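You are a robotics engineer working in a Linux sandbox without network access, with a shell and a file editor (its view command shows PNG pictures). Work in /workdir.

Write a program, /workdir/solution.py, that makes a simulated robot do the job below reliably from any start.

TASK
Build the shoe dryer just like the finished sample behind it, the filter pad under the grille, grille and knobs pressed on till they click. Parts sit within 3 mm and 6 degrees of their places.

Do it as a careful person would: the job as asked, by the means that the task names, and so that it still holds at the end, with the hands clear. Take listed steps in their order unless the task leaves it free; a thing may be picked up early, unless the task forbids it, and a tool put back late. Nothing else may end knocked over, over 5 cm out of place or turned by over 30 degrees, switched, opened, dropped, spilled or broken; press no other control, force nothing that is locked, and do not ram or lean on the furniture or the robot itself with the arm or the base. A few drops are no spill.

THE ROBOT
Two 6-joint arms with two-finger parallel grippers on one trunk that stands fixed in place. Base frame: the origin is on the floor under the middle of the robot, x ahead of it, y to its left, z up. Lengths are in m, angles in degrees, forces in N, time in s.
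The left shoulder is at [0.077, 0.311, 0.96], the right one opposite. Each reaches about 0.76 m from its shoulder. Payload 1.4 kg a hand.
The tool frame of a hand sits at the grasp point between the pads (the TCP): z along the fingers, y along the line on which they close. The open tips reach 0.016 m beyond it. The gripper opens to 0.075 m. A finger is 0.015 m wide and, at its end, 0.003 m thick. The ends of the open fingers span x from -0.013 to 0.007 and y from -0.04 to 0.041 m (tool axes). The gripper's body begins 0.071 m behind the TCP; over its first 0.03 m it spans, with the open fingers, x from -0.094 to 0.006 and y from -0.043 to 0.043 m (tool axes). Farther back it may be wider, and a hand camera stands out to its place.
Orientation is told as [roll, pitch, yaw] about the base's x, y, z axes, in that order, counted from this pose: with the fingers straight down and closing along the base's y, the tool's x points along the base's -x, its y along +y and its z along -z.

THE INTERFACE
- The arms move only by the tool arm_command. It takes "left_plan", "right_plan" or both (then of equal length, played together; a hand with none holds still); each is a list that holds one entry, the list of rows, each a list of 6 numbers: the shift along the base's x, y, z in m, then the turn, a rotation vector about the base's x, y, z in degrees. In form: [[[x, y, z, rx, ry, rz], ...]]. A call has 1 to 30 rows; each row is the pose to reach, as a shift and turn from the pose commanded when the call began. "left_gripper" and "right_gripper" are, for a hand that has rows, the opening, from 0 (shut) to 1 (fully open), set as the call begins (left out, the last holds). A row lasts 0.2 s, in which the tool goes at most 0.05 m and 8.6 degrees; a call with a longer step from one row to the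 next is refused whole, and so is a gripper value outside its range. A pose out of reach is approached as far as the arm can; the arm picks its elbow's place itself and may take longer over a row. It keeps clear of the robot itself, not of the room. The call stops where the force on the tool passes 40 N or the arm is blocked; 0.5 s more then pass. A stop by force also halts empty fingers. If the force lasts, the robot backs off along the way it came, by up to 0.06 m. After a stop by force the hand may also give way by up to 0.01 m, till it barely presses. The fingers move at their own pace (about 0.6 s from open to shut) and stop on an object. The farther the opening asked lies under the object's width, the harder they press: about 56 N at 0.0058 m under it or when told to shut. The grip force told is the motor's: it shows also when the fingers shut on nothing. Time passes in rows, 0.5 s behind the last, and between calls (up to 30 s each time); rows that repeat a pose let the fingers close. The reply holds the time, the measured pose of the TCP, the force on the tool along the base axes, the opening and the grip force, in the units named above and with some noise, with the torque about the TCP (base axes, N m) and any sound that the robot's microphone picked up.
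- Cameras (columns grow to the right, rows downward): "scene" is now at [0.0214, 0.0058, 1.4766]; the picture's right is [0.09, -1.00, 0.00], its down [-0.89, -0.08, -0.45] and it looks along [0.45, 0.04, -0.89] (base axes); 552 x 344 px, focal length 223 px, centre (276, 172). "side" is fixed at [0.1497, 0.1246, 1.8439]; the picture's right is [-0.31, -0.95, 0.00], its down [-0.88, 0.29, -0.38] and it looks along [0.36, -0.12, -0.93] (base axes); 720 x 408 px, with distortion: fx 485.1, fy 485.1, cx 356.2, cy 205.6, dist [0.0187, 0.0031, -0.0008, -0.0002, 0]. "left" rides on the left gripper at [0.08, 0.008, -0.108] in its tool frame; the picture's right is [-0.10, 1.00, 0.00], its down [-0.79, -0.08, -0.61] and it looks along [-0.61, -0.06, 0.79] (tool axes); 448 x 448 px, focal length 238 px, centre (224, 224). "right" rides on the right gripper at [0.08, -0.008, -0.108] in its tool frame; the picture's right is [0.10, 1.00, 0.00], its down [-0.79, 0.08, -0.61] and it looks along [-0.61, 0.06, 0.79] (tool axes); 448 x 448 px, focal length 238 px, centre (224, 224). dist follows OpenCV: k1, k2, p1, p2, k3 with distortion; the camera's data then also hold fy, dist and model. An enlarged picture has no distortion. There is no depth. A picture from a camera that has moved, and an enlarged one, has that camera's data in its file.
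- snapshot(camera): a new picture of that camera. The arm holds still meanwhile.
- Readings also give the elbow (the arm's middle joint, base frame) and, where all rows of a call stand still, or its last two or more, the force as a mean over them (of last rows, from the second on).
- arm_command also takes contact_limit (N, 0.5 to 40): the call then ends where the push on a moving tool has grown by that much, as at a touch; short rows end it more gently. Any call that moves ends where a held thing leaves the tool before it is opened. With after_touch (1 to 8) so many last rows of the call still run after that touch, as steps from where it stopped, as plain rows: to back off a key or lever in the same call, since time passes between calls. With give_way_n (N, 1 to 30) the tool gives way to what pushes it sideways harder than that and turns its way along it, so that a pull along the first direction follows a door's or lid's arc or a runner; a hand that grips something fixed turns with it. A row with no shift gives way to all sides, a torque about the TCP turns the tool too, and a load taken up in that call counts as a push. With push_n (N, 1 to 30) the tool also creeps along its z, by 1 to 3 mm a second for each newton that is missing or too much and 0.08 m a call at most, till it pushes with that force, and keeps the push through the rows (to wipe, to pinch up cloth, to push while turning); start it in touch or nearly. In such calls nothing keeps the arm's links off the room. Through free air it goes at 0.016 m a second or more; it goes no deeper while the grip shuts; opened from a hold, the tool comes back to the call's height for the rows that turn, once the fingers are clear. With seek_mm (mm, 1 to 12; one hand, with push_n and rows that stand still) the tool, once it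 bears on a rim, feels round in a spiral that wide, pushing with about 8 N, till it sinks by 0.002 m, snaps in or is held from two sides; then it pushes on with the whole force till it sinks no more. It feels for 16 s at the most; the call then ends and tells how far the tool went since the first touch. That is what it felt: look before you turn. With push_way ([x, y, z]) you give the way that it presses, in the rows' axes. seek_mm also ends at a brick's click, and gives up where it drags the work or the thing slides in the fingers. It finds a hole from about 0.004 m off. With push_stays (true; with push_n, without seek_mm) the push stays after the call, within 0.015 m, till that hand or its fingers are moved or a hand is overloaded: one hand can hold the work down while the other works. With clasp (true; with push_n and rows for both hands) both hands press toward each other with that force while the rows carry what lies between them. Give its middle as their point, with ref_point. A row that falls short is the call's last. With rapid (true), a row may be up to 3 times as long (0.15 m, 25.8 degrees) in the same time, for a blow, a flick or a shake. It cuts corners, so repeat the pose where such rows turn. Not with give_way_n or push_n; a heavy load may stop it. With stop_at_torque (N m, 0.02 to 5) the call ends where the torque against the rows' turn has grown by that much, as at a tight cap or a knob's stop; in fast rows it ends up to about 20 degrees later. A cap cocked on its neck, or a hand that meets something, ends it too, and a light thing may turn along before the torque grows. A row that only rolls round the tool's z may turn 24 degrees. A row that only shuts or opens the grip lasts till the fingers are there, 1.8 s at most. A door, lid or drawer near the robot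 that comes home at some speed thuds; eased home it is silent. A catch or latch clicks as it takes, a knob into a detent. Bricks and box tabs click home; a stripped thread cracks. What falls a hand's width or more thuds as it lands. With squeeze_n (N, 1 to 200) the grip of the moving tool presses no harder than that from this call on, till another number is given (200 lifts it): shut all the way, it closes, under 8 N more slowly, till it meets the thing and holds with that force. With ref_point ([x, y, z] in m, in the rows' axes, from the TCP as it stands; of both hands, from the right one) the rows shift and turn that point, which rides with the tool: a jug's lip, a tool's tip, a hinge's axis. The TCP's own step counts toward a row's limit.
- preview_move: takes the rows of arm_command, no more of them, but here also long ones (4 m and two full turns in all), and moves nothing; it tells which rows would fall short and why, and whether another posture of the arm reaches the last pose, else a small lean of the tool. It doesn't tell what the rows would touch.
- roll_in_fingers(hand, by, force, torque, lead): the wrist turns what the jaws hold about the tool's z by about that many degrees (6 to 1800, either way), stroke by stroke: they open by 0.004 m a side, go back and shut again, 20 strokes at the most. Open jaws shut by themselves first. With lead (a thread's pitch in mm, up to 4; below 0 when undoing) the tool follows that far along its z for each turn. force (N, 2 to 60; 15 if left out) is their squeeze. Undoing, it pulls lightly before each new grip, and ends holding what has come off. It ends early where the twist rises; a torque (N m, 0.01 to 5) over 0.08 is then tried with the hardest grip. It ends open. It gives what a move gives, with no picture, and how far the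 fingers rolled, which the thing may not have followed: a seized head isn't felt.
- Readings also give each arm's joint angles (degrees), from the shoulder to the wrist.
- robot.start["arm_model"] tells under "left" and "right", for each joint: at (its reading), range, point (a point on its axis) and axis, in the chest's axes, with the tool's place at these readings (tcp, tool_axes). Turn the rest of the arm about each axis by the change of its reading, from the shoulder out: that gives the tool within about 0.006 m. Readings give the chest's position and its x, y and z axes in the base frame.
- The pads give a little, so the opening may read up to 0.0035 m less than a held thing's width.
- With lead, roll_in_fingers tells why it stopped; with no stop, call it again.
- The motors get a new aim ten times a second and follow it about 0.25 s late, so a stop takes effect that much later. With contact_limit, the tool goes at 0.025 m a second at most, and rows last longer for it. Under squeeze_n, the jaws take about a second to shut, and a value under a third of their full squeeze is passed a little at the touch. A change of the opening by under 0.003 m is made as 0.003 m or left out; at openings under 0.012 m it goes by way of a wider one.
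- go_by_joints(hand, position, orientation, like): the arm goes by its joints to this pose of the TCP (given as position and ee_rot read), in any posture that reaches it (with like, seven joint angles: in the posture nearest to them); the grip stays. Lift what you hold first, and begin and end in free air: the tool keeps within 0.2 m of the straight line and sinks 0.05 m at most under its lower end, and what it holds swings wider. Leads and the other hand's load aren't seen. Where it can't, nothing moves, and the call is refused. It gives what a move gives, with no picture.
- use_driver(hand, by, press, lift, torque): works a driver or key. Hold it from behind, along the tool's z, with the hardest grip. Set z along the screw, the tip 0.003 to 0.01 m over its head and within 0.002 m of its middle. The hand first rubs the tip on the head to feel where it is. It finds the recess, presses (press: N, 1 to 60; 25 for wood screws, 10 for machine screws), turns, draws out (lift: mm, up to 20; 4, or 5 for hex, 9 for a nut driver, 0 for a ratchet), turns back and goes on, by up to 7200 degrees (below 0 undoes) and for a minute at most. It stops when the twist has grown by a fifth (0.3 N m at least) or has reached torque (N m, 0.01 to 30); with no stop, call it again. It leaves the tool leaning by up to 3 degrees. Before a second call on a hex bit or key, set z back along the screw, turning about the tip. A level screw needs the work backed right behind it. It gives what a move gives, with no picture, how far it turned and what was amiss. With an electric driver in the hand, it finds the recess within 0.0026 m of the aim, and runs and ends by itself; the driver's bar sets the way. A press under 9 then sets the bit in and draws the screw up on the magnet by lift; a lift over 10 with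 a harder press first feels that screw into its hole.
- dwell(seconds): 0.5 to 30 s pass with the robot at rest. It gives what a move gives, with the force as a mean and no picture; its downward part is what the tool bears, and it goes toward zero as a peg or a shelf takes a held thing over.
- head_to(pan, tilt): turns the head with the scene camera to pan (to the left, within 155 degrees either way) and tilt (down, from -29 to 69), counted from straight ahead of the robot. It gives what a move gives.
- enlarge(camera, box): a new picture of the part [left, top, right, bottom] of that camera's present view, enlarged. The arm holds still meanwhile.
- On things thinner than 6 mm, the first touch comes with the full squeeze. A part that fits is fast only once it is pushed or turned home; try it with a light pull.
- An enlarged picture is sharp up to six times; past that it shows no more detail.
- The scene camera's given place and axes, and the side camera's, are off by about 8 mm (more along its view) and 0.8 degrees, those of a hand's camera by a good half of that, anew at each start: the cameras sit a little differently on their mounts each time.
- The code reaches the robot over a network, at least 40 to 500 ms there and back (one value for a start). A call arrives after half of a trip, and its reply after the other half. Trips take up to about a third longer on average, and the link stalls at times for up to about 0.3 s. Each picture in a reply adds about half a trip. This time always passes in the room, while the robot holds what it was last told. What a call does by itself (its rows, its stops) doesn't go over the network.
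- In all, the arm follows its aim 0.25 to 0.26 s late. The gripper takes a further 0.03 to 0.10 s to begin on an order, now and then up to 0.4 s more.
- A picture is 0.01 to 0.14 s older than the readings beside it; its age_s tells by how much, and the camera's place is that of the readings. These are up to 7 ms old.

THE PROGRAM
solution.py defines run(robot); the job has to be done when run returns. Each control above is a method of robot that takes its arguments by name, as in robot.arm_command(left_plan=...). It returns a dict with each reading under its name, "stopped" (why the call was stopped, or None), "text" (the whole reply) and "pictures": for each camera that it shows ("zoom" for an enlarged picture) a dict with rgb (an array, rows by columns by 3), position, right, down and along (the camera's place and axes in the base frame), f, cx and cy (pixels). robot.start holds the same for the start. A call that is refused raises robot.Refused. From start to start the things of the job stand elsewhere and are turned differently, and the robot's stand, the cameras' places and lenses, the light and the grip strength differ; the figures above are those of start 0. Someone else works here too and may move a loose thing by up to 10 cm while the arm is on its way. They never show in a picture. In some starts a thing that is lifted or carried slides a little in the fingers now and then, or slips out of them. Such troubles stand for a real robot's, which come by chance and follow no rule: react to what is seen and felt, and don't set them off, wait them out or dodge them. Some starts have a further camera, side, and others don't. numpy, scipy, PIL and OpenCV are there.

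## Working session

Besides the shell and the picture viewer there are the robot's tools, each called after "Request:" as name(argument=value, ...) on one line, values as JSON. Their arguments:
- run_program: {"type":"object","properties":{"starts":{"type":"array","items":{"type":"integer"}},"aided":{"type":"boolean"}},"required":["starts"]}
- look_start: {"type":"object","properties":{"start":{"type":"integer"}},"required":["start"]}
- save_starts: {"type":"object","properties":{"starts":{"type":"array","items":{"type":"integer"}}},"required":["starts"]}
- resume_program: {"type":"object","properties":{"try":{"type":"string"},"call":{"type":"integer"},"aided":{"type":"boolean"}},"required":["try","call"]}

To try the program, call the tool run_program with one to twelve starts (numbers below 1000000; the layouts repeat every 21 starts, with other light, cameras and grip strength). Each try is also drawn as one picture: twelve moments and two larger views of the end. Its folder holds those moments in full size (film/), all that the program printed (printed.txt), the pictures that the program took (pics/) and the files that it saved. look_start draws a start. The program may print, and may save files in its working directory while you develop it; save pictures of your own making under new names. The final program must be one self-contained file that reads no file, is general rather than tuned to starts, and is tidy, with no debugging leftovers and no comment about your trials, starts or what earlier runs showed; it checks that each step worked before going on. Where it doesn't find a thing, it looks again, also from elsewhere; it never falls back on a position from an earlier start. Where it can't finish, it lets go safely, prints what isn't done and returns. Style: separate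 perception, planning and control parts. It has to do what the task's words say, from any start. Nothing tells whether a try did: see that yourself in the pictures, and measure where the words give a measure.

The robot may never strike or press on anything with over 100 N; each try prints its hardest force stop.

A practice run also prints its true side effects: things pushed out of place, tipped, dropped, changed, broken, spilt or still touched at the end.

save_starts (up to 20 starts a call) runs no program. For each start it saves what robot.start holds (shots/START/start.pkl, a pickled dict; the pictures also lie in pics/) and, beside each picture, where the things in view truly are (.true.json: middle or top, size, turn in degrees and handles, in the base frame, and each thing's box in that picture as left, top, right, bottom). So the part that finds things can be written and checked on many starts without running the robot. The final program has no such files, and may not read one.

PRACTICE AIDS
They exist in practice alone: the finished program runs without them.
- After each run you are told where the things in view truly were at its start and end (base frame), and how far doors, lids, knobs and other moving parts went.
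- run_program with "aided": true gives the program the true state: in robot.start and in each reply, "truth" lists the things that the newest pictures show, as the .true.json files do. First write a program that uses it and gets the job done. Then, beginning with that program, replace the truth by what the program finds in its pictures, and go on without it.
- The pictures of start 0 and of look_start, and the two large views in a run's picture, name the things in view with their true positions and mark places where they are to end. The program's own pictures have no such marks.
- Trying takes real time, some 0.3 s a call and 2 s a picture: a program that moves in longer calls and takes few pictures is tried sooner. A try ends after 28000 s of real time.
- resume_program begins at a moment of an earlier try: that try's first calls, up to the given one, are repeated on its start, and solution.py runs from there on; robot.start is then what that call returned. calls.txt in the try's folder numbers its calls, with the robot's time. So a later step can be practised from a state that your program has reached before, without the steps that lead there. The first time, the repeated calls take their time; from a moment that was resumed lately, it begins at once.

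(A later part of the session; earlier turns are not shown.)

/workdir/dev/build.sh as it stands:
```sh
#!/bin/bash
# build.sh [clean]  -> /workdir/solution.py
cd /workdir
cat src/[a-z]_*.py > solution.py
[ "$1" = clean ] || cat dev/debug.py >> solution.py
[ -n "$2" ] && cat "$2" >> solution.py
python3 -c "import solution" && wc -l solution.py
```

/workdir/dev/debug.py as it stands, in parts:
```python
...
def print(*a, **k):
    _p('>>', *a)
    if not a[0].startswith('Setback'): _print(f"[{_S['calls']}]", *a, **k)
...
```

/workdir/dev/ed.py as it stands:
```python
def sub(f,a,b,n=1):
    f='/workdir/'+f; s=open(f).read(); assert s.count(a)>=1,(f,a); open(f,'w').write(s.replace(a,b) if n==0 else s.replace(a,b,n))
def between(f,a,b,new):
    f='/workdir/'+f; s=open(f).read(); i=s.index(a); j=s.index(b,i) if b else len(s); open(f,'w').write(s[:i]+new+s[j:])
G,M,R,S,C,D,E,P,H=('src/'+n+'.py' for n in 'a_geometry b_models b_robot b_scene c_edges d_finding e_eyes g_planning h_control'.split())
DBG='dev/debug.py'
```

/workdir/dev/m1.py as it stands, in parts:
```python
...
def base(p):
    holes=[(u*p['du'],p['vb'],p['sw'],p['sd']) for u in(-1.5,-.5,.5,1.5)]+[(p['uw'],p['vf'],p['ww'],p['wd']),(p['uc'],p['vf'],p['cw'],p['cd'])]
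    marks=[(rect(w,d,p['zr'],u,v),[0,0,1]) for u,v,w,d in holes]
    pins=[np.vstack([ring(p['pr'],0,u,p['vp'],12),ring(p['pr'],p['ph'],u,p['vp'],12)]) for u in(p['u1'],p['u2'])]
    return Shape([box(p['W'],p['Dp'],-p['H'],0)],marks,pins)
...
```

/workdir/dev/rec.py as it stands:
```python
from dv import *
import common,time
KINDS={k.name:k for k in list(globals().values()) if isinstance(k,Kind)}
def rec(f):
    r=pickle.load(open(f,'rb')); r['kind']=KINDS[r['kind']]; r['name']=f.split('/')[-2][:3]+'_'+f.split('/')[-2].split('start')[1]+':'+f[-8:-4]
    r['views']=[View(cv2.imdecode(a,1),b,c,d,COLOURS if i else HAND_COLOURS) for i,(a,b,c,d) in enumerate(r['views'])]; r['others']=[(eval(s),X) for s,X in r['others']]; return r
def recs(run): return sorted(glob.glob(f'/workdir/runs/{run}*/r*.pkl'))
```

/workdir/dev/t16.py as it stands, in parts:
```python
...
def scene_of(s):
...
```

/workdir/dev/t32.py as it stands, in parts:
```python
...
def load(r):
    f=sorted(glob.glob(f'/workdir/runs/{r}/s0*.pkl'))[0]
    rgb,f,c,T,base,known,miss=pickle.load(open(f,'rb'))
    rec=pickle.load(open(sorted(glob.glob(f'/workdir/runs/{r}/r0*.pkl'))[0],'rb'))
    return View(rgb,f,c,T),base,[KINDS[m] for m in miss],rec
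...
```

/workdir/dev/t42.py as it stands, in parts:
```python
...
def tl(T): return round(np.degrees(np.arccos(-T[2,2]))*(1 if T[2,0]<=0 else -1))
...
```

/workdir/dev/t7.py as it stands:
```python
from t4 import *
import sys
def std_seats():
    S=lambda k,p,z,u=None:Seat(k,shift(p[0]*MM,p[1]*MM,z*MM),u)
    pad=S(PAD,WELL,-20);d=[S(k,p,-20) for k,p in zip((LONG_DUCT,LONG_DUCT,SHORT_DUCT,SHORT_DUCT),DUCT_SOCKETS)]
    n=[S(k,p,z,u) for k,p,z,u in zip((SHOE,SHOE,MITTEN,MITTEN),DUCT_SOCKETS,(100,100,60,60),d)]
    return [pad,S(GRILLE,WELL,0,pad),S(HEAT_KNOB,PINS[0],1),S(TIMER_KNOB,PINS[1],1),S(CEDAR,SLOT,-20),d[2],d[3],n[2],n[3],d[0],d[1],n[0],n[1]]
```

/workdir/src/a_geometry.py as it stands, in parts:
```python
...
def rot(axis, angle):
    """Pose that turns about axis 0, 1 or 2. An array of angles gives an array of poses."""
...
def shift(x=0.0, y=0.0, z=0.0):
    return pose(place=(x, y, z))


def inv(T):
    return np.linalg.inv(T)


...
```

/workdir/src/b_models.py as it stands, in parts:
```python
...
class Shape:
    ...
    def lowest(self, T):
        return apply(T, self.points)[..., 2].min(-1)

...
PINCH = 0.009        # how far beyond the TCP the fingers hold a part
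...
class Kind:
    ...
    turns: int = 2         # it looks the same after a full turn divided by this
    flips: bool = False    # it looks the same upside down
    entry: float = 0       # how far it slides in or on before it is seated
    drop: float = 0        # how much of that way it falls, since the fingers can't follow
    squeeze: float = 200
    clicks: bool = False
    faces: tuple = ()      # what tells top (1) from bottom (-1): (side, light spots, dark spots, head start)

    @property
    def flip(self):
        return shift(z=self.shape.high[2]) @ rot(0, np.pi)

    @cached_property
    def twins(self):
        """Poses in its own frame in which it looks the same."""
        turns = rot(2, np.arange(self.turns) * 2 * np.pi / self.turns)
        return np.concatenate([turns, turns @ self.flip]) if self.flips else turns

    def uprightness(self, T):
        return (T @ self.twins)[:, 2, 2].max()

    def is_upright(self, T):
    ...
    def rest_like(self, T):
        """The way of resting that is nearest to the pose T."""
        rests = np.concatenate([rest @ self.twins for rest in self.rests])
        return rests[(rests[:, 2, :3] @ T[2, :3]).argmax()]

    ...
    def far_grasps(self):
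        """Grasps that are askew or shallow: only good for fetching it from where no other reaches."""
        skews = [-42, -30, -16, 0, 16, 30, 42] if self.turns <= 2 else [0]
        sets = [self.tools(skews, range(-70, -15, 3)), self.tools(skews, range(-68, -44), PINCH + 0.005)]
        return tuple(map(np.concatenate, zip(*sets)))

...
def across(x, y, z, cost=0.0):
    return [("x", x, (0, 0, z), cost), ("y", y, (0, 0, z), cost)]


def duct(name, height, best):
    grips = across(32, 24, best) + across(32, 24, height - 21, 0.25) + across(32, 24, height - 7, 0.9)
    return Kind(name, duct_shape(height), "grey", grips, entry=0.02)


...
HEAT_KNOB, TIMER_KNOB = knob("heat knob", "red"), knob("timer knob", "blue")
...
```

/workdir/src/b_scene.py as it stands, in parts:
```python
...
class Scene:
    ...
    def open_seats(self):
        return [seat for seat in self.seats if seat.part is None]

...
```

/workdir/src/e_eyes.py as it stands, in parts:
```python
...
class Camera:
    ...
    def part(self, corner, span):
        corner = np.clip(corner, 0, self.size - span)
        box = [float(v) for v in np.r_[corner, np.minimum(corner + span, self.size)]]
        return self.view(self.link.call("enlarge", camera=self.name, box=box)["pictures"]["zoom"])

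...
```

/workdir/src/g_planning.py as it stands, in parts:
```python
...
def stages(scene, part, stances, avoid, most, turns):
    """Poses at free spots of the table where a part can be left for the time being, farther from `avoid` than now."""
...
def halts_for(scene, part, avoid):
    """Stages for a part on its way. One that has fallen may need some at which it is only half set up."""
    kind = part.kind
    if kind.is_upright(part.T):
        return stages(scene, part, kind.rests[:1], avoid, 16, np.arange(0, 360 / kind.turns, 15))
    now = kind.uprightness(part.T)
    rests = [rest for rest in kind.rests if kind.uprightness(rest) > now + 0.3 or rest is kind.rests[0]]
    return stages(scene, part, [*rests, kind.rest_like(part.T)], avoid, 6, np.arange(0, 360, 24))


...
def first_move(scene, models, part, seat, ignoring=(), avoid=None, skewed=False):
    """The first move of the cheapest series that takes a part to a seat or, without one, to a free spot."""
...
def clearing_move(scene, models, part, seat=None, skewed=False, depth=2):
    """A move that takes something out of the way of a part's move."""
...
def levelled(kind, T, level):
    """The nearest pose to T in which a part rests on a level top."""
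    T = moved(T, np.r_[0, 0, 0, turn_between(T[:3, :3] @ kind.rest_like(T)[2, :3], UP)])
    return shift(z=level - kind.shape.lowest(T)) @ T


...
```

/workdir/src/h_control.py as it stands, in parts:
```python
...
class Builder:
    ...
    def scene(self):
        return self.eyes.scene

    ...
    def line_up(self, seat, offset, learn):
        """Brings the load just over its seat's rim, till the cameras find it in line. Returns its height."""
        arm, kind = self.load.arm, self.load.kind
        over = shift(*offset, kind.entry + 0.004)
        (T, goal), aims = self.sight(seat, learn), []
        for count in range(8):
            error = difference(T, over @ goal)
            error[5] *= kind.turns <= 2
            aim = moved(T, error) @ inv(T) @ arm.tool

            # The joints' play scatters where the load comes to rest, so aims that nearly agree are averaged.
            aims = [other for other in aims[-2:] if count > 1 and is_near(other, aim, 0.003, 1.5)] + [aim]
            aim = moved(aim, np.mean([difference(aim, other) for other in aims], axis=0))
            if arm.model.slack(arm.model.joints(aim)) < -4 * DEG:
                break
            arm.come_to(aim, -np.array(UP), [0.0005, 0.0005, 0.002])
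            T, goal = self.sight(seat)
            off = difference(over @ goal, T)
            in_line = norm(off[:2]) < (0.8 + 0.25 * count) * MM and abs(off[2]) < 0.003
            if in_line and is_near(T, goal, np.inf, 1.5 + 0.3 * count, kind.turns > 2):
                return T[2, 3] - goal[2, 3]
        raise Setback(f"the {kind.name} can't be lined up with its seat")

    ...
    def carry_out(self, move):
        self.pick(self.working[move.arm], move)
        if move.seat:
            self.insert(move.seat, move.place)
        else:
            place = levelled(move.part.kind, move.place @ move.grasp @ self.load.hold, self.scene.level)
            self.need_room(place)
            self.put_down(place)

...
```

```bash
cd /workdir/dev && cat > e1.py <<'EOF'
from ed import *
sub(P,'''    return stages(scene, part, [*rests, kind.rest_like(part.T)], avoid, 6, np.arange(0, 360, 24))
''','''    halts = stages(scene, part, [*rests, kind.rest_like(part.T)], avoid, 6, np.arange(0, 360, 24))

    # A knob is so low that the hand has to stay a little above the table to turn it by a right angle.
    return shift(z=0.008 * kind.is_round) @ halts
''')
sub(M,'''    @property
    def flip(self):''','''    @property
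    def is_round(self):
        return self.turns > 2

    @property
    def flip(self):''')
for f in (S,E,H): sub(f,'kind.turns > 2','kind.is_round',0)
sub(H,'error[5] *= kind.turns <= 2','error[5] *= not kind.is_round')
sub(M,'skews = [-42, -30, -16, 0, 16, 30, 42] if self.turns <= 2 else [0]','skews = [0] if self.is_round else [-42, -30, -16, 0, 16, 30, 42]')
sub(H,'''            place = levelled(move.part.kind, move.place @ move.grasp @ self.load.hold, self.scene.level)
''','''            kind = move.part.kind
            place = levelled(kind, move.place @ move.grasp @ self.load.hold, kind.shape.lowest(move.place))
''')
sub(M,'''    grips = across(32, 24, best) + across(32, 24, height - 21, 0.25) + across(32, 24, height - 7, 0.9)
''','''    spots = (best, 0), (height - 21, 0.25), (height - 7, 0.9), (height / 3, 1.5), (12, 2)
    grips = [grip for z, cost in spots for grip in across(32, 24, z, cost)]
''')
EOF
python3 e1.py && ./build.sh && cat > t73.py <<'EOF'
from t16 import *
import t42
np.set_printoptions(precision=2,suppress=True,linewidth=200)
def play(sc,M,p,seat):
    for _ in range(5):
        t=time.time();m=first_move(sc,M,p,seat)
        if not m.part: m=clearing_move(sc,M,p,seat)
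        if not m.part: print('   none');return
        print('  ',m.part.kind.name,'LR'[m.arm],'%.1f'%m.cost,tl(m.part.T@m.grasp),'>',tl(m.place@m.grasp),'up %.2f'%m.place[2,2],m.place[:3,3],(m.grasp@shift(z=PINCH))[:3,3]*1e3,bool(m.seat),'%.0fs'%(time.time()-t))
        if m.seat: return
        m.part.T=levelled(m.part.kind,m.place,sc.level)
for s,xy in ((4,(.414,.262)),(10,(.344,-.344)),(14,(.55,-.25))):
    sc,M=scene_of(s);K=HEAT_KNOB
    p=[p for p in sc.parts if p.kind is K][0]
    p.T=shift(*xy,.74+.018)@rot(0,np.pi)
    print(s);play(sc,M,p,[s for s in sc.seats if s.kind is K][0])
r=t42.rec('/workdir/runs/041_start1015/r0552.pkl')
sc,M=scene_of(7);W=sc.base@inv(r['T'][1])
for seat in sc.seats[:10]:
    p=[p for p in sc.loose if p.kind is seat.kind][0]; p.T=sc.base@seat.place; seat.part=p
p=[p for p in sc.loose if p.kind is LONG_DUCT][0]; p.T=W@r['T'][2]
print([s.kind.name for s in sc.open_seats]);play(sc,M,p,sc.open_seats[0])
EOF
python3 t73.py
```

```text
2717 solution.py
4
   heat knob L 6.8 50 > -40 up 0.00 [0.44 0.29 0.76] [0.  0.  5.5] False 13s
   heat knob L 3.4 -11 > -11 up 0.00 [0.37 0.25 0.76] [ 0.   0.  12.5] False 8s
   heat knob R 2.5 50 > -40 up 1.00 [ 0.49 -0.07  0.79] [ 0.   0.  12.5] True 8s
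10
   heat knob R 6.7 10 > 10 up -1.00 [0.36 0.07 0.77] [0.  0.  5.5] False 12s
   heat knob L 5.4 50 > -40 up 0.00 [0.36 0.08 0.76] [0.  0.  5.5] False 12s
   heat knob R 2.5 50 > -40 up 1.00 [ 0.49 -0.12  0.79] [ 0.   0.  12.5] True 8s
14
   heat knob R 8.3 0 > 0 up -1.00 [ 0.48 -0.3   0.77] [0.  0.  5.5] False 7s
   heat knob R 7.3 50 > -40 up 0.00 [ 0.48 -0.31  0.76] [0.  0.  5.5] False 7s
   heat knob R 4.3 -11 > -11 up 0.00 [ 0.48 -0.31  0.76] [ 0.   0.  12.5] False 4s
   heat knob R 3.4 50 > -40 up 1.00 [ 0.59 -0.07  0.79] [ 0.   0.  12.5] True 4s
['long duct', 'shoe nozzle', 'shoe nozzle']
   none
```

```bash
cd /workdir && wc -l src/*.py solution.py && ls runs | tail -12 && cat dev/build.sh && cat dev/t73.py
```

```text
   144 src/a_geometry.py
   275 src/b_models.py
   226 src/b_robot.py
    96 src/b_scene.py
   220 src/c_edges.py
   388 src/d_finding.py
   310 src/e_eyes.py
   403 src/g_planning.py
   502 src/h_control.py
  2717 solution.py
  5281 total
040_start81
040_start82
040_start85
040_start98
041_start1009
041_start1011
041_start1012
041_start1015
041_start1016
041_start1017
041_start1018
041_start80
#!/bin/bash
# build.sh [clean]  -> /workdir/solution.py
cd /workdir
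cat src/[a-z]_*.py > solution.py
[ "$1" = clean ] || cat dev/debug.py >> solution.py
[ -n "$2" ] && cat "$2" >> solution.py
python3 -c "import solution" && wc -l solution.py
from t16 import *
import t42
np.set_printoptions(precision=2,suppress=True,linewidth=200)
def play(sc,M,p,seat):
    for _ in range(5):
        t=time.time();m=first_move(sc,M,p,seat)
        if not m.part: m=clearing_move(sc,M,p,seat)
        if not m.part: print('   none');return
        print('  ',m.part.kind.name,'LR'[m.arm],'%.1f'%m.cost,tl(m.part.T@m.grasp),'>',tl(m.place@m.grasp),'up %.2f'%m.place[2,2],m.place[:3,3],(m.grasp@shift(z=PINCH))[:3,3]*1e3,bool(m.seat),'%.0fs'%(time.time()-t))
        if m.seat: return
        m.part.T=levelled(m.part.kind,m.place,sc.level)
for s,xy in ((4,(.414,.262)),(10,(.344,-.344)),(14,(.55,-.25))):
    sc,M=scene_of(s);K=HEAT_KNOB
    p=[p for p in sc.parts if p.kind is K][0]
    p.T=shift(*xy,.74+.018)@rot(0,np.pi)
    print(s);play(sc,M,p,[s for s in sc.seats if s.kind is K][0])
r=t42.rec('/workdir/runs/041_start1015/r0552.pkl')
sc,M=scene_of(7);W=sc.base@inv(r['T'][1])
for seat in sc.seats[:10]:
    p=[p for p in sc.loose if p.kind is seat.kind][0]; p.T=sc.base@seat.place; seat.part=p
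p=[p for p in sc.loose if p.kind is LONG_DUCT][0]; p.T=W@r['T'][2]
print([s.kind.name for s in sc.open_seats]);play(sc,M,p,sc.open_seats[0])
```

```bash
cd /workdir && cat src/g_planning.py
```

```text
# ======================================================================================================
# Planning
# ======================================================================================================

PICK_GAP, RELEASE_GAP = 0.010, 0.004   # between each open finger and the part
LIFT = 0.03                            # height over the rim or the table from which a part is lowered
TIGHT, ROOMY = 0.005, 0.016            # clearances that are just enough, and comfortable
MOVE_COST = 1.0
MOST_MOVES, MOST_FAILURES = 70, 10   # in all, and for each kind of part


class Obstacles:
    """Boxes round (shape, pose, trust) triples. A well known thing may be approached closer by its trust."""

    def __init__(self, things):
        self.boxes = [(T @ shift(*(solid.min(0) + solid.max(0)) / 2), np.ptp(solid, axis=0) / 2, trust)
                      for shape, T, trust in things for solid in shape.solids]

    @classmethod
    def of(cls, scene, without=(), more=(), seated=()):
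        loose = scene.loose
        parts = [(part.kind.shape, part.T, 0 if part in loose else 0.003) for part in scene.parts if part not in without]
        parts += [(shape, T, 0.003) for shape, T in seated] + [(shape, T, 0) for shape, T in scene.sample]
        rough = [(shape, T, -0.01) for shape, T in [(TRUNK, np.eye(4)), *more]]
        return cls([(TABLE, scene.base, 0.004), (BASE, scene.base, 0.004), *parts, *rough])

    def gaps(self, spheres, far=0.06):
        """Clearance from each box (columns) of each set of spheres (rows), up to `far`."""
        middles = spheres[..., :3].mean(1)
        extents = (norm(spheres[..., :3] - middles[:, None]) + spheres[..., 3]).max(1)
        gaps = np.full((len(spheres), len(self.boxes)), far)
        for k, (T, half, trust) in enumerate(self.boxes):
            into = inv(T)
            near = np.flatnonzero(norm(np.maximum(abs(apply(into, middles)) - half, 0)) < extents + far)
            beyond = abs(apply(into, spheres[near, :, :3].reshape(-1, 3))) - half
            distance = norm(np.maximum(beyond, 0)) + np.minimum(beyond.max(1), 0)
            gaps[near, k] = np.minimum((distance.reshape(spheres[near].shape[:2]) - spheres[near, :, 3]).min(1) + trust, far)
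        return gaps


def opening_for(width, gap):
    return np.minimum(width + 2 * gap, FULL_OPENING)


def approach_of(tool):
    """The direction in which the tool comes to a part: halfway between downward and along the fingers."""
    return unit(tool[..., :3, 2] - UP)


def backed_off(kind, T, tool):
    """The tool, withdrawn from a part at T until the fingers are well clear of it."""
    way = -approach_of(tool)
    corners = apply(T, kind.shape.corners) - (tool @ shift(z=PINCH))[..., None, :3, 3]
    length = (corners * way[..., None, :]).sum(-1).max(-1) + 0.03
    out = tool.copy()
    out[..., :3, 3] += way * length[..., None]
    return out


def grasp_costs(kind, places, models, obstacles, grasps, seating=False, useful=True):
    """How awkward it is for each arm to take or leave a part with each grasp: an array (place, arm, grasp)."""
    caution = 0.5 if grasps is kind.far_grasps else 1.0
    grasps, widths, own = grasps
    costs = np.full((len(places), len(models), len(grasps)), np.inf)
    hands = hand_spheres(opening_for(widths, RELEASE_GAP if seating else PICK_GAP))
    palms = Obstacles([(kind.shape, np.eye(4), 0.003)]).gaps(carried(grasps, hand_spheres(widths + 0.03)), ROOMY)

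    # First what depends on the part's stance alone: the fingers point downward and stay above its foot.
    stances, stance = np.unique(places[:, 2, :3].round(4), axis=0, return_inverse=True)
    spheres, ups = carried(grasps, hands), np.einsum("si,gij->sgj", stances, grasps[:, :3, :3])
    feet = (stances @ kind.shape.points.T).min(1, keepdims=True)
    above = np.array([(spheres[..., :3] @ up - spheres[..., 3]).min(1) for up in stances]) > feet - 0.012
    handy = above & (ups[..., 2] < -np.cos(76 * DEG)) & (abs(ups[..., 1]) < 0.6) & (palms.min(1) > TIGHT) & useful
    p, g = np.nonzero(handy[stance.ravel()])
    tools = (shift(z=kind.drop * seating) @ places)[p] @ grasps[g]
    keep = np.max([model.slack(model.joints(tools), caution) for model in models], axis=0) > DEG
    p, g, tools = p[keep], g[keep], tools[keep]

    gaps = obstacles.gaps(carried(tools, hands[g]), ROOMY)
    keep = gaps.min(1) > TIGHT
    p, g, tools, gaps = p[keep], g[keep], tools[keep], gaps[keep]
    lift = LIFT + (kind.entry - kind.drop) * seating
    press = 0.05 if kind.clicks and seating else 0.005
    keys = np.stack([tools, shift(z=lift) @ tools, backed_off(kind, places[p], tools), shift(z=-press) @ tools])
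    slack = np.array([model.slack(model.joints(keys), caution).min(0) for model in models])
    for T in (keys[1], keys[2], (keys[0] + keys[2]) / 2):
        gaps = np.minimum(gaps, obstacles.gaps(carried(T, hands[g]), ROOMY))
    gaps = np.c_[gaps, palms[g]]
    crowding = ((1 - gaps / ROOMY) ** 2).sum(1) * 1.5
    tilt = np.arccos(-keys[0, :, 2, 2].clip(-1, 1))
    cost = crowding + (0.5 if seating else 0.2) * (tilt / (55 * DEG)) ** 3 + own[g] / 2
    sights = np.linspace(apply(keys[2], LENS[None]), (keys[0] @ shift(z=PINCH))[:, None, :3, 3], 10, axis=1)[:, :8, 0]
    cost += 1 - obstacles.gaps(np.dstack([sights, np.zeros(sights.shape[:2])]), 0.01).min(1).clip(0) / 0.01
    if seating and kind.clicks:
        cost += (tilt / (46 * DEG)) ** 6
    for k, model in enumerate(models):
        fits = np.flatnonzero((slack[k] > DEG) & (gaps.min(1) > TIGHT))
        fits = fits[obstacles.gaps(model.link_spheres(model.joints(keys[0, fits])), ROOMY).min(1) > 2 * TIGHT]
        cramp = sum(np.maximum(1 - slack[k, fits] / (wanted * DEG), 0) ** 2 for wanted in (20, 10))
        costs[p[fits], k, g[fits]] = cost[fits] + cramp
    return costs


def table_spots(scene):
    """Places on the table among those of the loose parts, since nothing else is known of the table's extent."""
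    feet = apply(inv(scene.base), np.array([middle_of(part.kind.shape, part.T) for part in scene.parts]))
    hull = ConvexHull(np.vstack([feet[:, :2], rect(0.5, 0.3, 0)[:, :2]])).equations
    grid = np.mgrid[-0.6:0.6:0.02, -0.3:0.3:0.02].reshape(2, -1).T
    behind = (grid[:, 1] > -0.02) & (abs(grid[:, 0]) < 0.2 + grid[:, 1])
    grid = grid[((grid @ hull[:, :2].T + hull[:, 2]).max(1) < 0.005) & ~behind]
    return apply(scene.base, np.c_[grid, np.full(len(grid), -BASE_HEIGHT * MM)])


def stages(scene, part, stances, avoid, most, turns):
    """Poses at free spots of the table where a part can be left for the time being, farther from `avoid` than now."""
    spots = scene.spots
    if avoid is not None:
        spots = spots[norm((spots - avoid)[:, :2]) > max(norm((part.T[:3, 3] - avoid)[:2]) + 0.04, 0.17)]
    heights = np.array([shift(z=z) for z in (0.02, 0.07, 0.12)])
    room = Obstacles.of(scene, [part]).gaps(carried(heights, np.c_[spots, np.zeros(len(spots))]).swapaxes(0, 1), 0.12)
    room = room[:, 1:].min(1) - norm(part.kind.shape.high - part.kind.shape.middle) * 0.7
    chosen = []
    while len(chosen) < most and room.max(initial=0) > 0.025:
        chosen.append(spots[room.argmax()])
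        room[norm(spots - chosen[-1]) < 0.07] = 0
    poses = [shift(*spot) @ turn @ stance for spot in chosen for turn in rot(2, turns * DEG) for stance in stances]
    return np.reshape(poses, (-1, 4, 4))


def halts_for(scene, part, avoid):
    """Stages for a part on its way. One that has fallen may need some at which it is only half set up."""
    kind = part.kind
    if kind.is_upright(part.T):
        return stages(scene, part, kind.rests[:1], avoid, 16, np.arange(0, 360 / kind.turns, 15))
    now = kind.uprightness(part.T)
    rests = [rest for rest in kind.rests if kind.uprightness(rest) > now + 0.3 or rest is kind.rests[0]]
    halts = stages(scene, part, [*rests, kind.rest_like(part.T)], avoid, 6, np.arange(0, 360, 24))

    # A knob is so low that the hand has to stay a little above the table to turn it by a right angle.
    return shift(z=0.008 * kind.is_round) @ halts


@dataclass
class Move:
    """One arm takes a part and leaves it at `place`, which is in its seat or, without one, on the table."""
    cost: float
    part: Part = None
    arm: int = 0
    grasp: np.ndarray = None
    width: float = 0.0
    place: np.ndarray = None
    seat: Seat = None
    skewed: bool = False


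def reluctance(scene, kind, tools):
    """Extra cost of tool poses like those of moves that have failed."""
    cost = np.zeros(tools.shape[:-2])
    for failed in (T for other, *ends in scene.failures if other is kind for T in ends):
        as_slanted = tools[..., 2, :3] @ failed[2, :3] > np.cos(4 * DEG)
        alike = np.einsum("...ij,ij", tools[..., :3, :3], failed[:3, :3]) > 1 + 2 * np.cos(18 * DEG)
        cost += 0.15 * as_slanted + 0.5 * alike * (norm(tools[..., :3, 3] - failed[:3, 3]) < 0.015)
    return cost


def pick_costs(scene, models, part, obstacles, grasps):
    costs = grasp_costs(part.kind, part.T[None], models, obstacles, grasps)[0]
    return costs + reluctance(scene, part.kind, part.T @ grasps[0])


def is_remote(scene, models, part):
    """Tells whether a part is much easier to take with a far grasp than with a proper one."""
    obstacles = Obstacles.of(scene, [part])
    proper = pick_costs(scene, models, part, obstacles, part.kind.grasps).min()
    return proper > MOVE_COST and proper > pick_costs(scene, models, part, obstacles, part.kind.far_grasps).min() + MOVE_COST


def first_move(scene, models, part, seat, ignoring=(), avoid=None, skewed=False):
    """The first move of the cheapest series that takes a part to a seat or, without one, to a free spot."""
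    kind, obstacles = part.kind, Obstacles.of(scene, [part, *ignoring])
    grasps = kind.far_grasps if skewed else kind.grasps
    start = pick_costs(scene, models, part, obstacles, grasps) + MOVE_COST
    places, to_go = np.empty((0, 4, 4)), np.empty((0,) + start.shape)
    if seat:
        places = scene.base @ seat.place @ kind.twins
        to_go = grasp_costs(kind, places, models, obstacles, grasps, seating=True)
        to_go += reluctance(scene, kind, places[:, None] @ grasps[0])[:, None]
    if not np.isfinite(start).any() or (seat and not np.isfinite(to_go).any()):
        return Move(np.inf)
    seated = len(places)
    if not seat or (start + to_go).min() > start.min() + to_go.min() + MOVE_COST:
        halts, useful = halts_for(scene, part, avoid), np.isfinite(np.r_[start[None], to_go]).any((0, 1))
        if not kind.is_upright(part.T):
            useful = np.arange(len(useful)) % 2 == 0
        onward = halting = grasp_costs(kind, halts, models, obstacles, grasps, useful=useful)
        if seat:
            onward = np.full_like(halting, np.inf)
            for _ in range(3):
                held = np.concatenate([to_go, onward]).min(0)
                onward = halting + MOVE_COST + (halting + held).min((1, 2), keepdims=True)
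        places, to_go = np.concatenate([places, halts]), np.concatenate([to_go, onward])
    total = start + to_go
    if not np.isfinite(total).any():
        return Move(np.inf)
    p, arm, g = np.unravel_index(total.argmin(), total.shape)
    return Move(total.min(), part, arm, grasps[0][g], grasps[1][g], places[p], seat if p < seated else None, skewed)


def clearing_move(scene, models, part, seat=None, skewed=False, depth=2):
    """A move that takes something out of the way of a part's move."""
    def helps(removed):
        return first_move(scene, models, part, seat, ignoring=removed, skewed=skewed).part is not None

    for spot in [part.T[:3, 3]] + ([(scene.base @ seat.place)[:3, 3]] if seat else []):
        near = sorted((other for other in scene.loose if other is not part and norm(other.T[:3, 3] - spot) < 0.22),
                      key=lambda other: norm(other.T[:3, 3] - spot))
        if not (near and helps(near)):
            continue
        for other in near:
            rest = [thing for thing in near if thing is not other]
            near = rest if helps(rest) else near
        for other in near:
            move = first_move(scene, models, other, None, avoid=spot)
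            if not move.part and depth > 1:
                move = clearing_move(scene, models, other, depth=depth - 1)
            if move.part:
                return move
    return Move(np.inf)


def rescue_move(scene, models, move):
    """A move that fetches a part which the given move would wall in."""
    def cost(kind, T, obstacles, skewed):
        return grasp_costs(kind, T[None], models, obstacles, kind.far_grasps if skewed else kind.grasps).min()

    now = Obstacles.of(scene, scene.loose)
    then = Obstacles.of(scene, scene.loose, seated=[(move.part.kind.shape, move.place)])
    for part in scene.loose:
        if part is move.part or norm(part.T[:3, 3] - move.place[:3, 3]) > 0.3:
            continue
        skewed = cost(part.kind, part.T, now, False) == np.inf
        before, after = (cost(part.kind, part.T, obstacles, skewed) for obstacles in (now, then))
        if after > before + 0.6:
            rescue = first_move(scene, models, part, None, skewed=skewed)
            if rescue.part and cost(part.kind, rescue.place, then, skewed) > after - 0.3:
                continue
            rescue = rescue if rescue.part else clearing_move(scene, models, part, skewed=skewed)
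            if rescue.part:
                return rescue
    return Move(np.inf)


def next_move(scene, models):
    """The next move: seats are filled in their order, as far as the parts are known and can be got at."""
    for seat in scene.seats:
        parts = [part for part in scene.loose if part.kind is seat.kind and seat.ready]
        parts = parts if scene.failed(seat.kind) < MOST_FAILURES else []
        moves = (first_move(scene, models, part, seat) for part in parts)
        move = min(moves, key=lambda move: move.cost, default=Move(np.inf))
        for part in parts:
            move = move if move.part else clearing_move(scene, models, part, seat)
            if move.part in (None, part) and is_remote(scene, models, part):
                fetch = first_move(scene, models, part, None, skewed=True)
                move = fetch if fetch.part else move
        if move.seat:
            rescue = rescue_move(scene, models, move)
            return rescue if rescue.part else move
        if move.part:
            return move
    return None


def parked(model, outward=75, lean=-5):
    """Joint angles of an arm that is folded up and swung aside."""
    return np.array([np.clip(model.ahead / DEG + model.side * outward, -140, 140), lean, -5 - lean, 80, 0, 0]) * DEG


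def hidden_by_arm(model, q, points, eye):
    things = model.things(q, FULL_OPENING)
    return np.any([hidden(apply(inv(T), points), (inv(T) @ eye)[:3, 3], shape) for shape, T in things], axis=0)


def out_of_sight(model, points, eye, swings=(75, 95)):
    """The parked pose in which an arm hides the fewest of the points from the eye."""
    poses = [parked(model, outward, lean) for lean in (-5, 15, 30) for outward in swings]
    return min(poses, key=lambda q: hidden_by_arm(model, q, points, eye).sum())


def viewpoints(model, target, obstacles, most):
    """Joint angles, as varied as can be, from which the hand's camera sees a point from a safe distance."""
    x, y = target[:2] - shoulder_of(model.side)[:2, 3]
    for distances in ((0.24, 0.3), (0.38, 0.46)):
        cameras = [shift(*target) @ rot(2, np.arctan2(y, x) + around * DEG) @ rot(1, np.pi - slant * DEG) @ shift(z=-distance)
                   @ rot(2, (90 + roll) * DEG) @ rot(0, -12 * DEG)
                   for around in range(-60, 61, 20) for slant in (25, 40, 55) for distance in distances for roll in (-35, 0, 35)]
        q = model.joints_at(np.array(cameras))
        q = q[model.slack(q) > 12 * DEG]
        spheres = np.concatenate([carried(model.tool(q), hand_spheres(FULL_OPENING)), model.link_spheres(q)], -2)
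        q = q[obstacles.gaps(spheres).min(1) > 0.05]
        if len(q) >= most:
            break
    chosen = [q[norm(q - q.mean(0)).argmin()]] if len(q) else []
    while 0 < len(chosen) < min(most, len(q)):
        chosen.append(q[norm(q[:, None] - chosen).min(1).argmax()])
    return chosen


def levelled(kind, T, level):
    """The nearest pose to T in which a part rests on a level top."""
    T = moved(T, np.r_[0, 0, 0, turn_between(T[:3, :3] @ kind.rest_like(T)[2, :3], UP)])
    return shift(z=level - kind.shape.lowest(T)) @ T


def squared(hold, grasp, skewed):
    """A part's pose in the tool's frame once the closing fingers have centred it and turned it square to them."""
    if skewed:
        return hold
    pinch = hold @ grasp @ shift(z=PINCH)
    centred = moved(pinch, np.r_[0, -pinch[1, 3], 0, turn_between(pinch[:3, 1], (0, 1, 0))])
    return centred @ inv(pinch) @ hold


def placing_costs(scene, model, kind, hold, width, places, seating=False):
    """How awkward each place is for a part that is held in this way."""
    grasp = (inv(hold)[None], np.array([width]), np.zeros(1))
    return grasp_costs(kind, places, [model], Obstacles.of(scene), grasp, seating).ravel()


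def resting_place(scene, model, kind, hold, width, tool):
    """The easiest place on the table to leave a held part: at rest if possible, else just above it in any way."""
    tilts = TOOL_DOWN @ rot(1, np.arange(-40, 61, 20) * DEG) @ hold
    for stances in (kind.rests, kind.stances(tilts[:, 2, :3], 0)):
        for lift in (0, 0.006, 0.012):
            places = shift(z=lift) @ stages(scene, Part(kind, tool @ hold), stances, None, 16, np.arange(0, 360, 15))
            costs = placing_costs(scene, model, kind, hold, width, places)
            costs += norm(places[:, :3, 3] - tool[:3, 3]) + 2 * np.array([not kind.is_upright(T) for T in places])
            if np.isfinite(costs).any():
                return places[costs.argmin()]
    return None


def lookouts(things, models, point, eye, obstacles):
    """(arm's number, joint angles) for looking at a point, best first: unhindered, and across the eye's view."""
    def merit(option):
        camera = models[option[0]].camera(option[1])[:3, 3]
        spots = point + 0.015 * directions(20)
        covered = [hidden(apply(inv(T), spots), apply(inv(T), camera[None])[0], shape) for shape, T in things]
        across_view = norm(np.cross(unit(camera - point), unit(eye - point)))
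        return min(across_view, 0.6) - 2 * np.any(covered, axis=0).mean() - 2 * norm(camera - point)

    options = [(k, q) for k, model in enumerate(models) for q in viewpoints(model, point, obstacles[k], 8)]
    return sorted(options, key=merit, reverse=True)


def laden(kind, hold, opening):
    """Spheres of a hand with a part in it."""
    skin = apply(hold, kind.shape.skin)
    return np.vstack([hand_spheres(opening), np.c_[skin, np.zeros(len(skin))]])


def way_length(model, a, b):
    tools = model.tool(np.linspace(a, b, 5))
    return norm(np.diff(tools[..., :3, 3], axis=0)).sum(0) + 0.1 * abs(a - b).max(-1)


def route(model, start, goal, body, obstacles, margins=(0.03, 0.018, 0.009, 0.002)):
    """Joint angles to pass through from start to goal. `body` is spheres in the tool's frame."""
    ends = np.array([start, goal])
    raised = [shift(z=up) @ model.tool(ends) @ shift(z=-back) for up in (0, 0.04, 0.09, 0.16) for back in (0, 0.05, 0.11)]
    folded = [[q[0], lean * DEG, elbow * DEG, 50 * DEG, q[4] * keep, q[5] * keep]
              for q in ends for lean, elbow in ((0, 0), (25, -35)) for keep in (0, 1)]
    vias = np.vstack([model.joints(np.concatenate(raised[1:])), folded])
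    nodes = np.vstack([ends, vias[model.slack(vias) > 0]])

    def clearance(q):
        spheres = np.concatenate([carried(model.tool(q), body), model.link_spheres(q)], -2)
        return obstacles.gaps(spheres).min(1)

    at_ends, tips = clearance(ends), model.tool(ends)[:, :3, 3]
    if at_ends[1] < -0.002:
        return None
    lengths = way_length(model, *np.broadcast_arrays(nodes[:, None], nodes[None]))
    for margin in margins:
        weights, checked = lengths + 0.02, set()
        while True:
            _, before = dijkstra(weights, indices=0, return_predecessors=True)
            if before[1] < 0:
                break
            path = [1]
            while path[0] != 0:
                path.insert(0, before[path[0]])
            for a, b in set(zip(path, path[1:])) - checked:
                q = np.linspace(nodes[a], nodes[b], int(lengths[a, b] / 0.008) + 2)
                away = norm(model.tool(q)[:, None, :3, 3] - tips)
                if (clearance(q) < np.minimum(margin, (at_ends - 0.001 + 8 * margin * away).min(1))).any():
                    weights[a, b] = np.inf
                    break
                checked.add((a, b))
            else:
                return nodes[path]
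    return None
```

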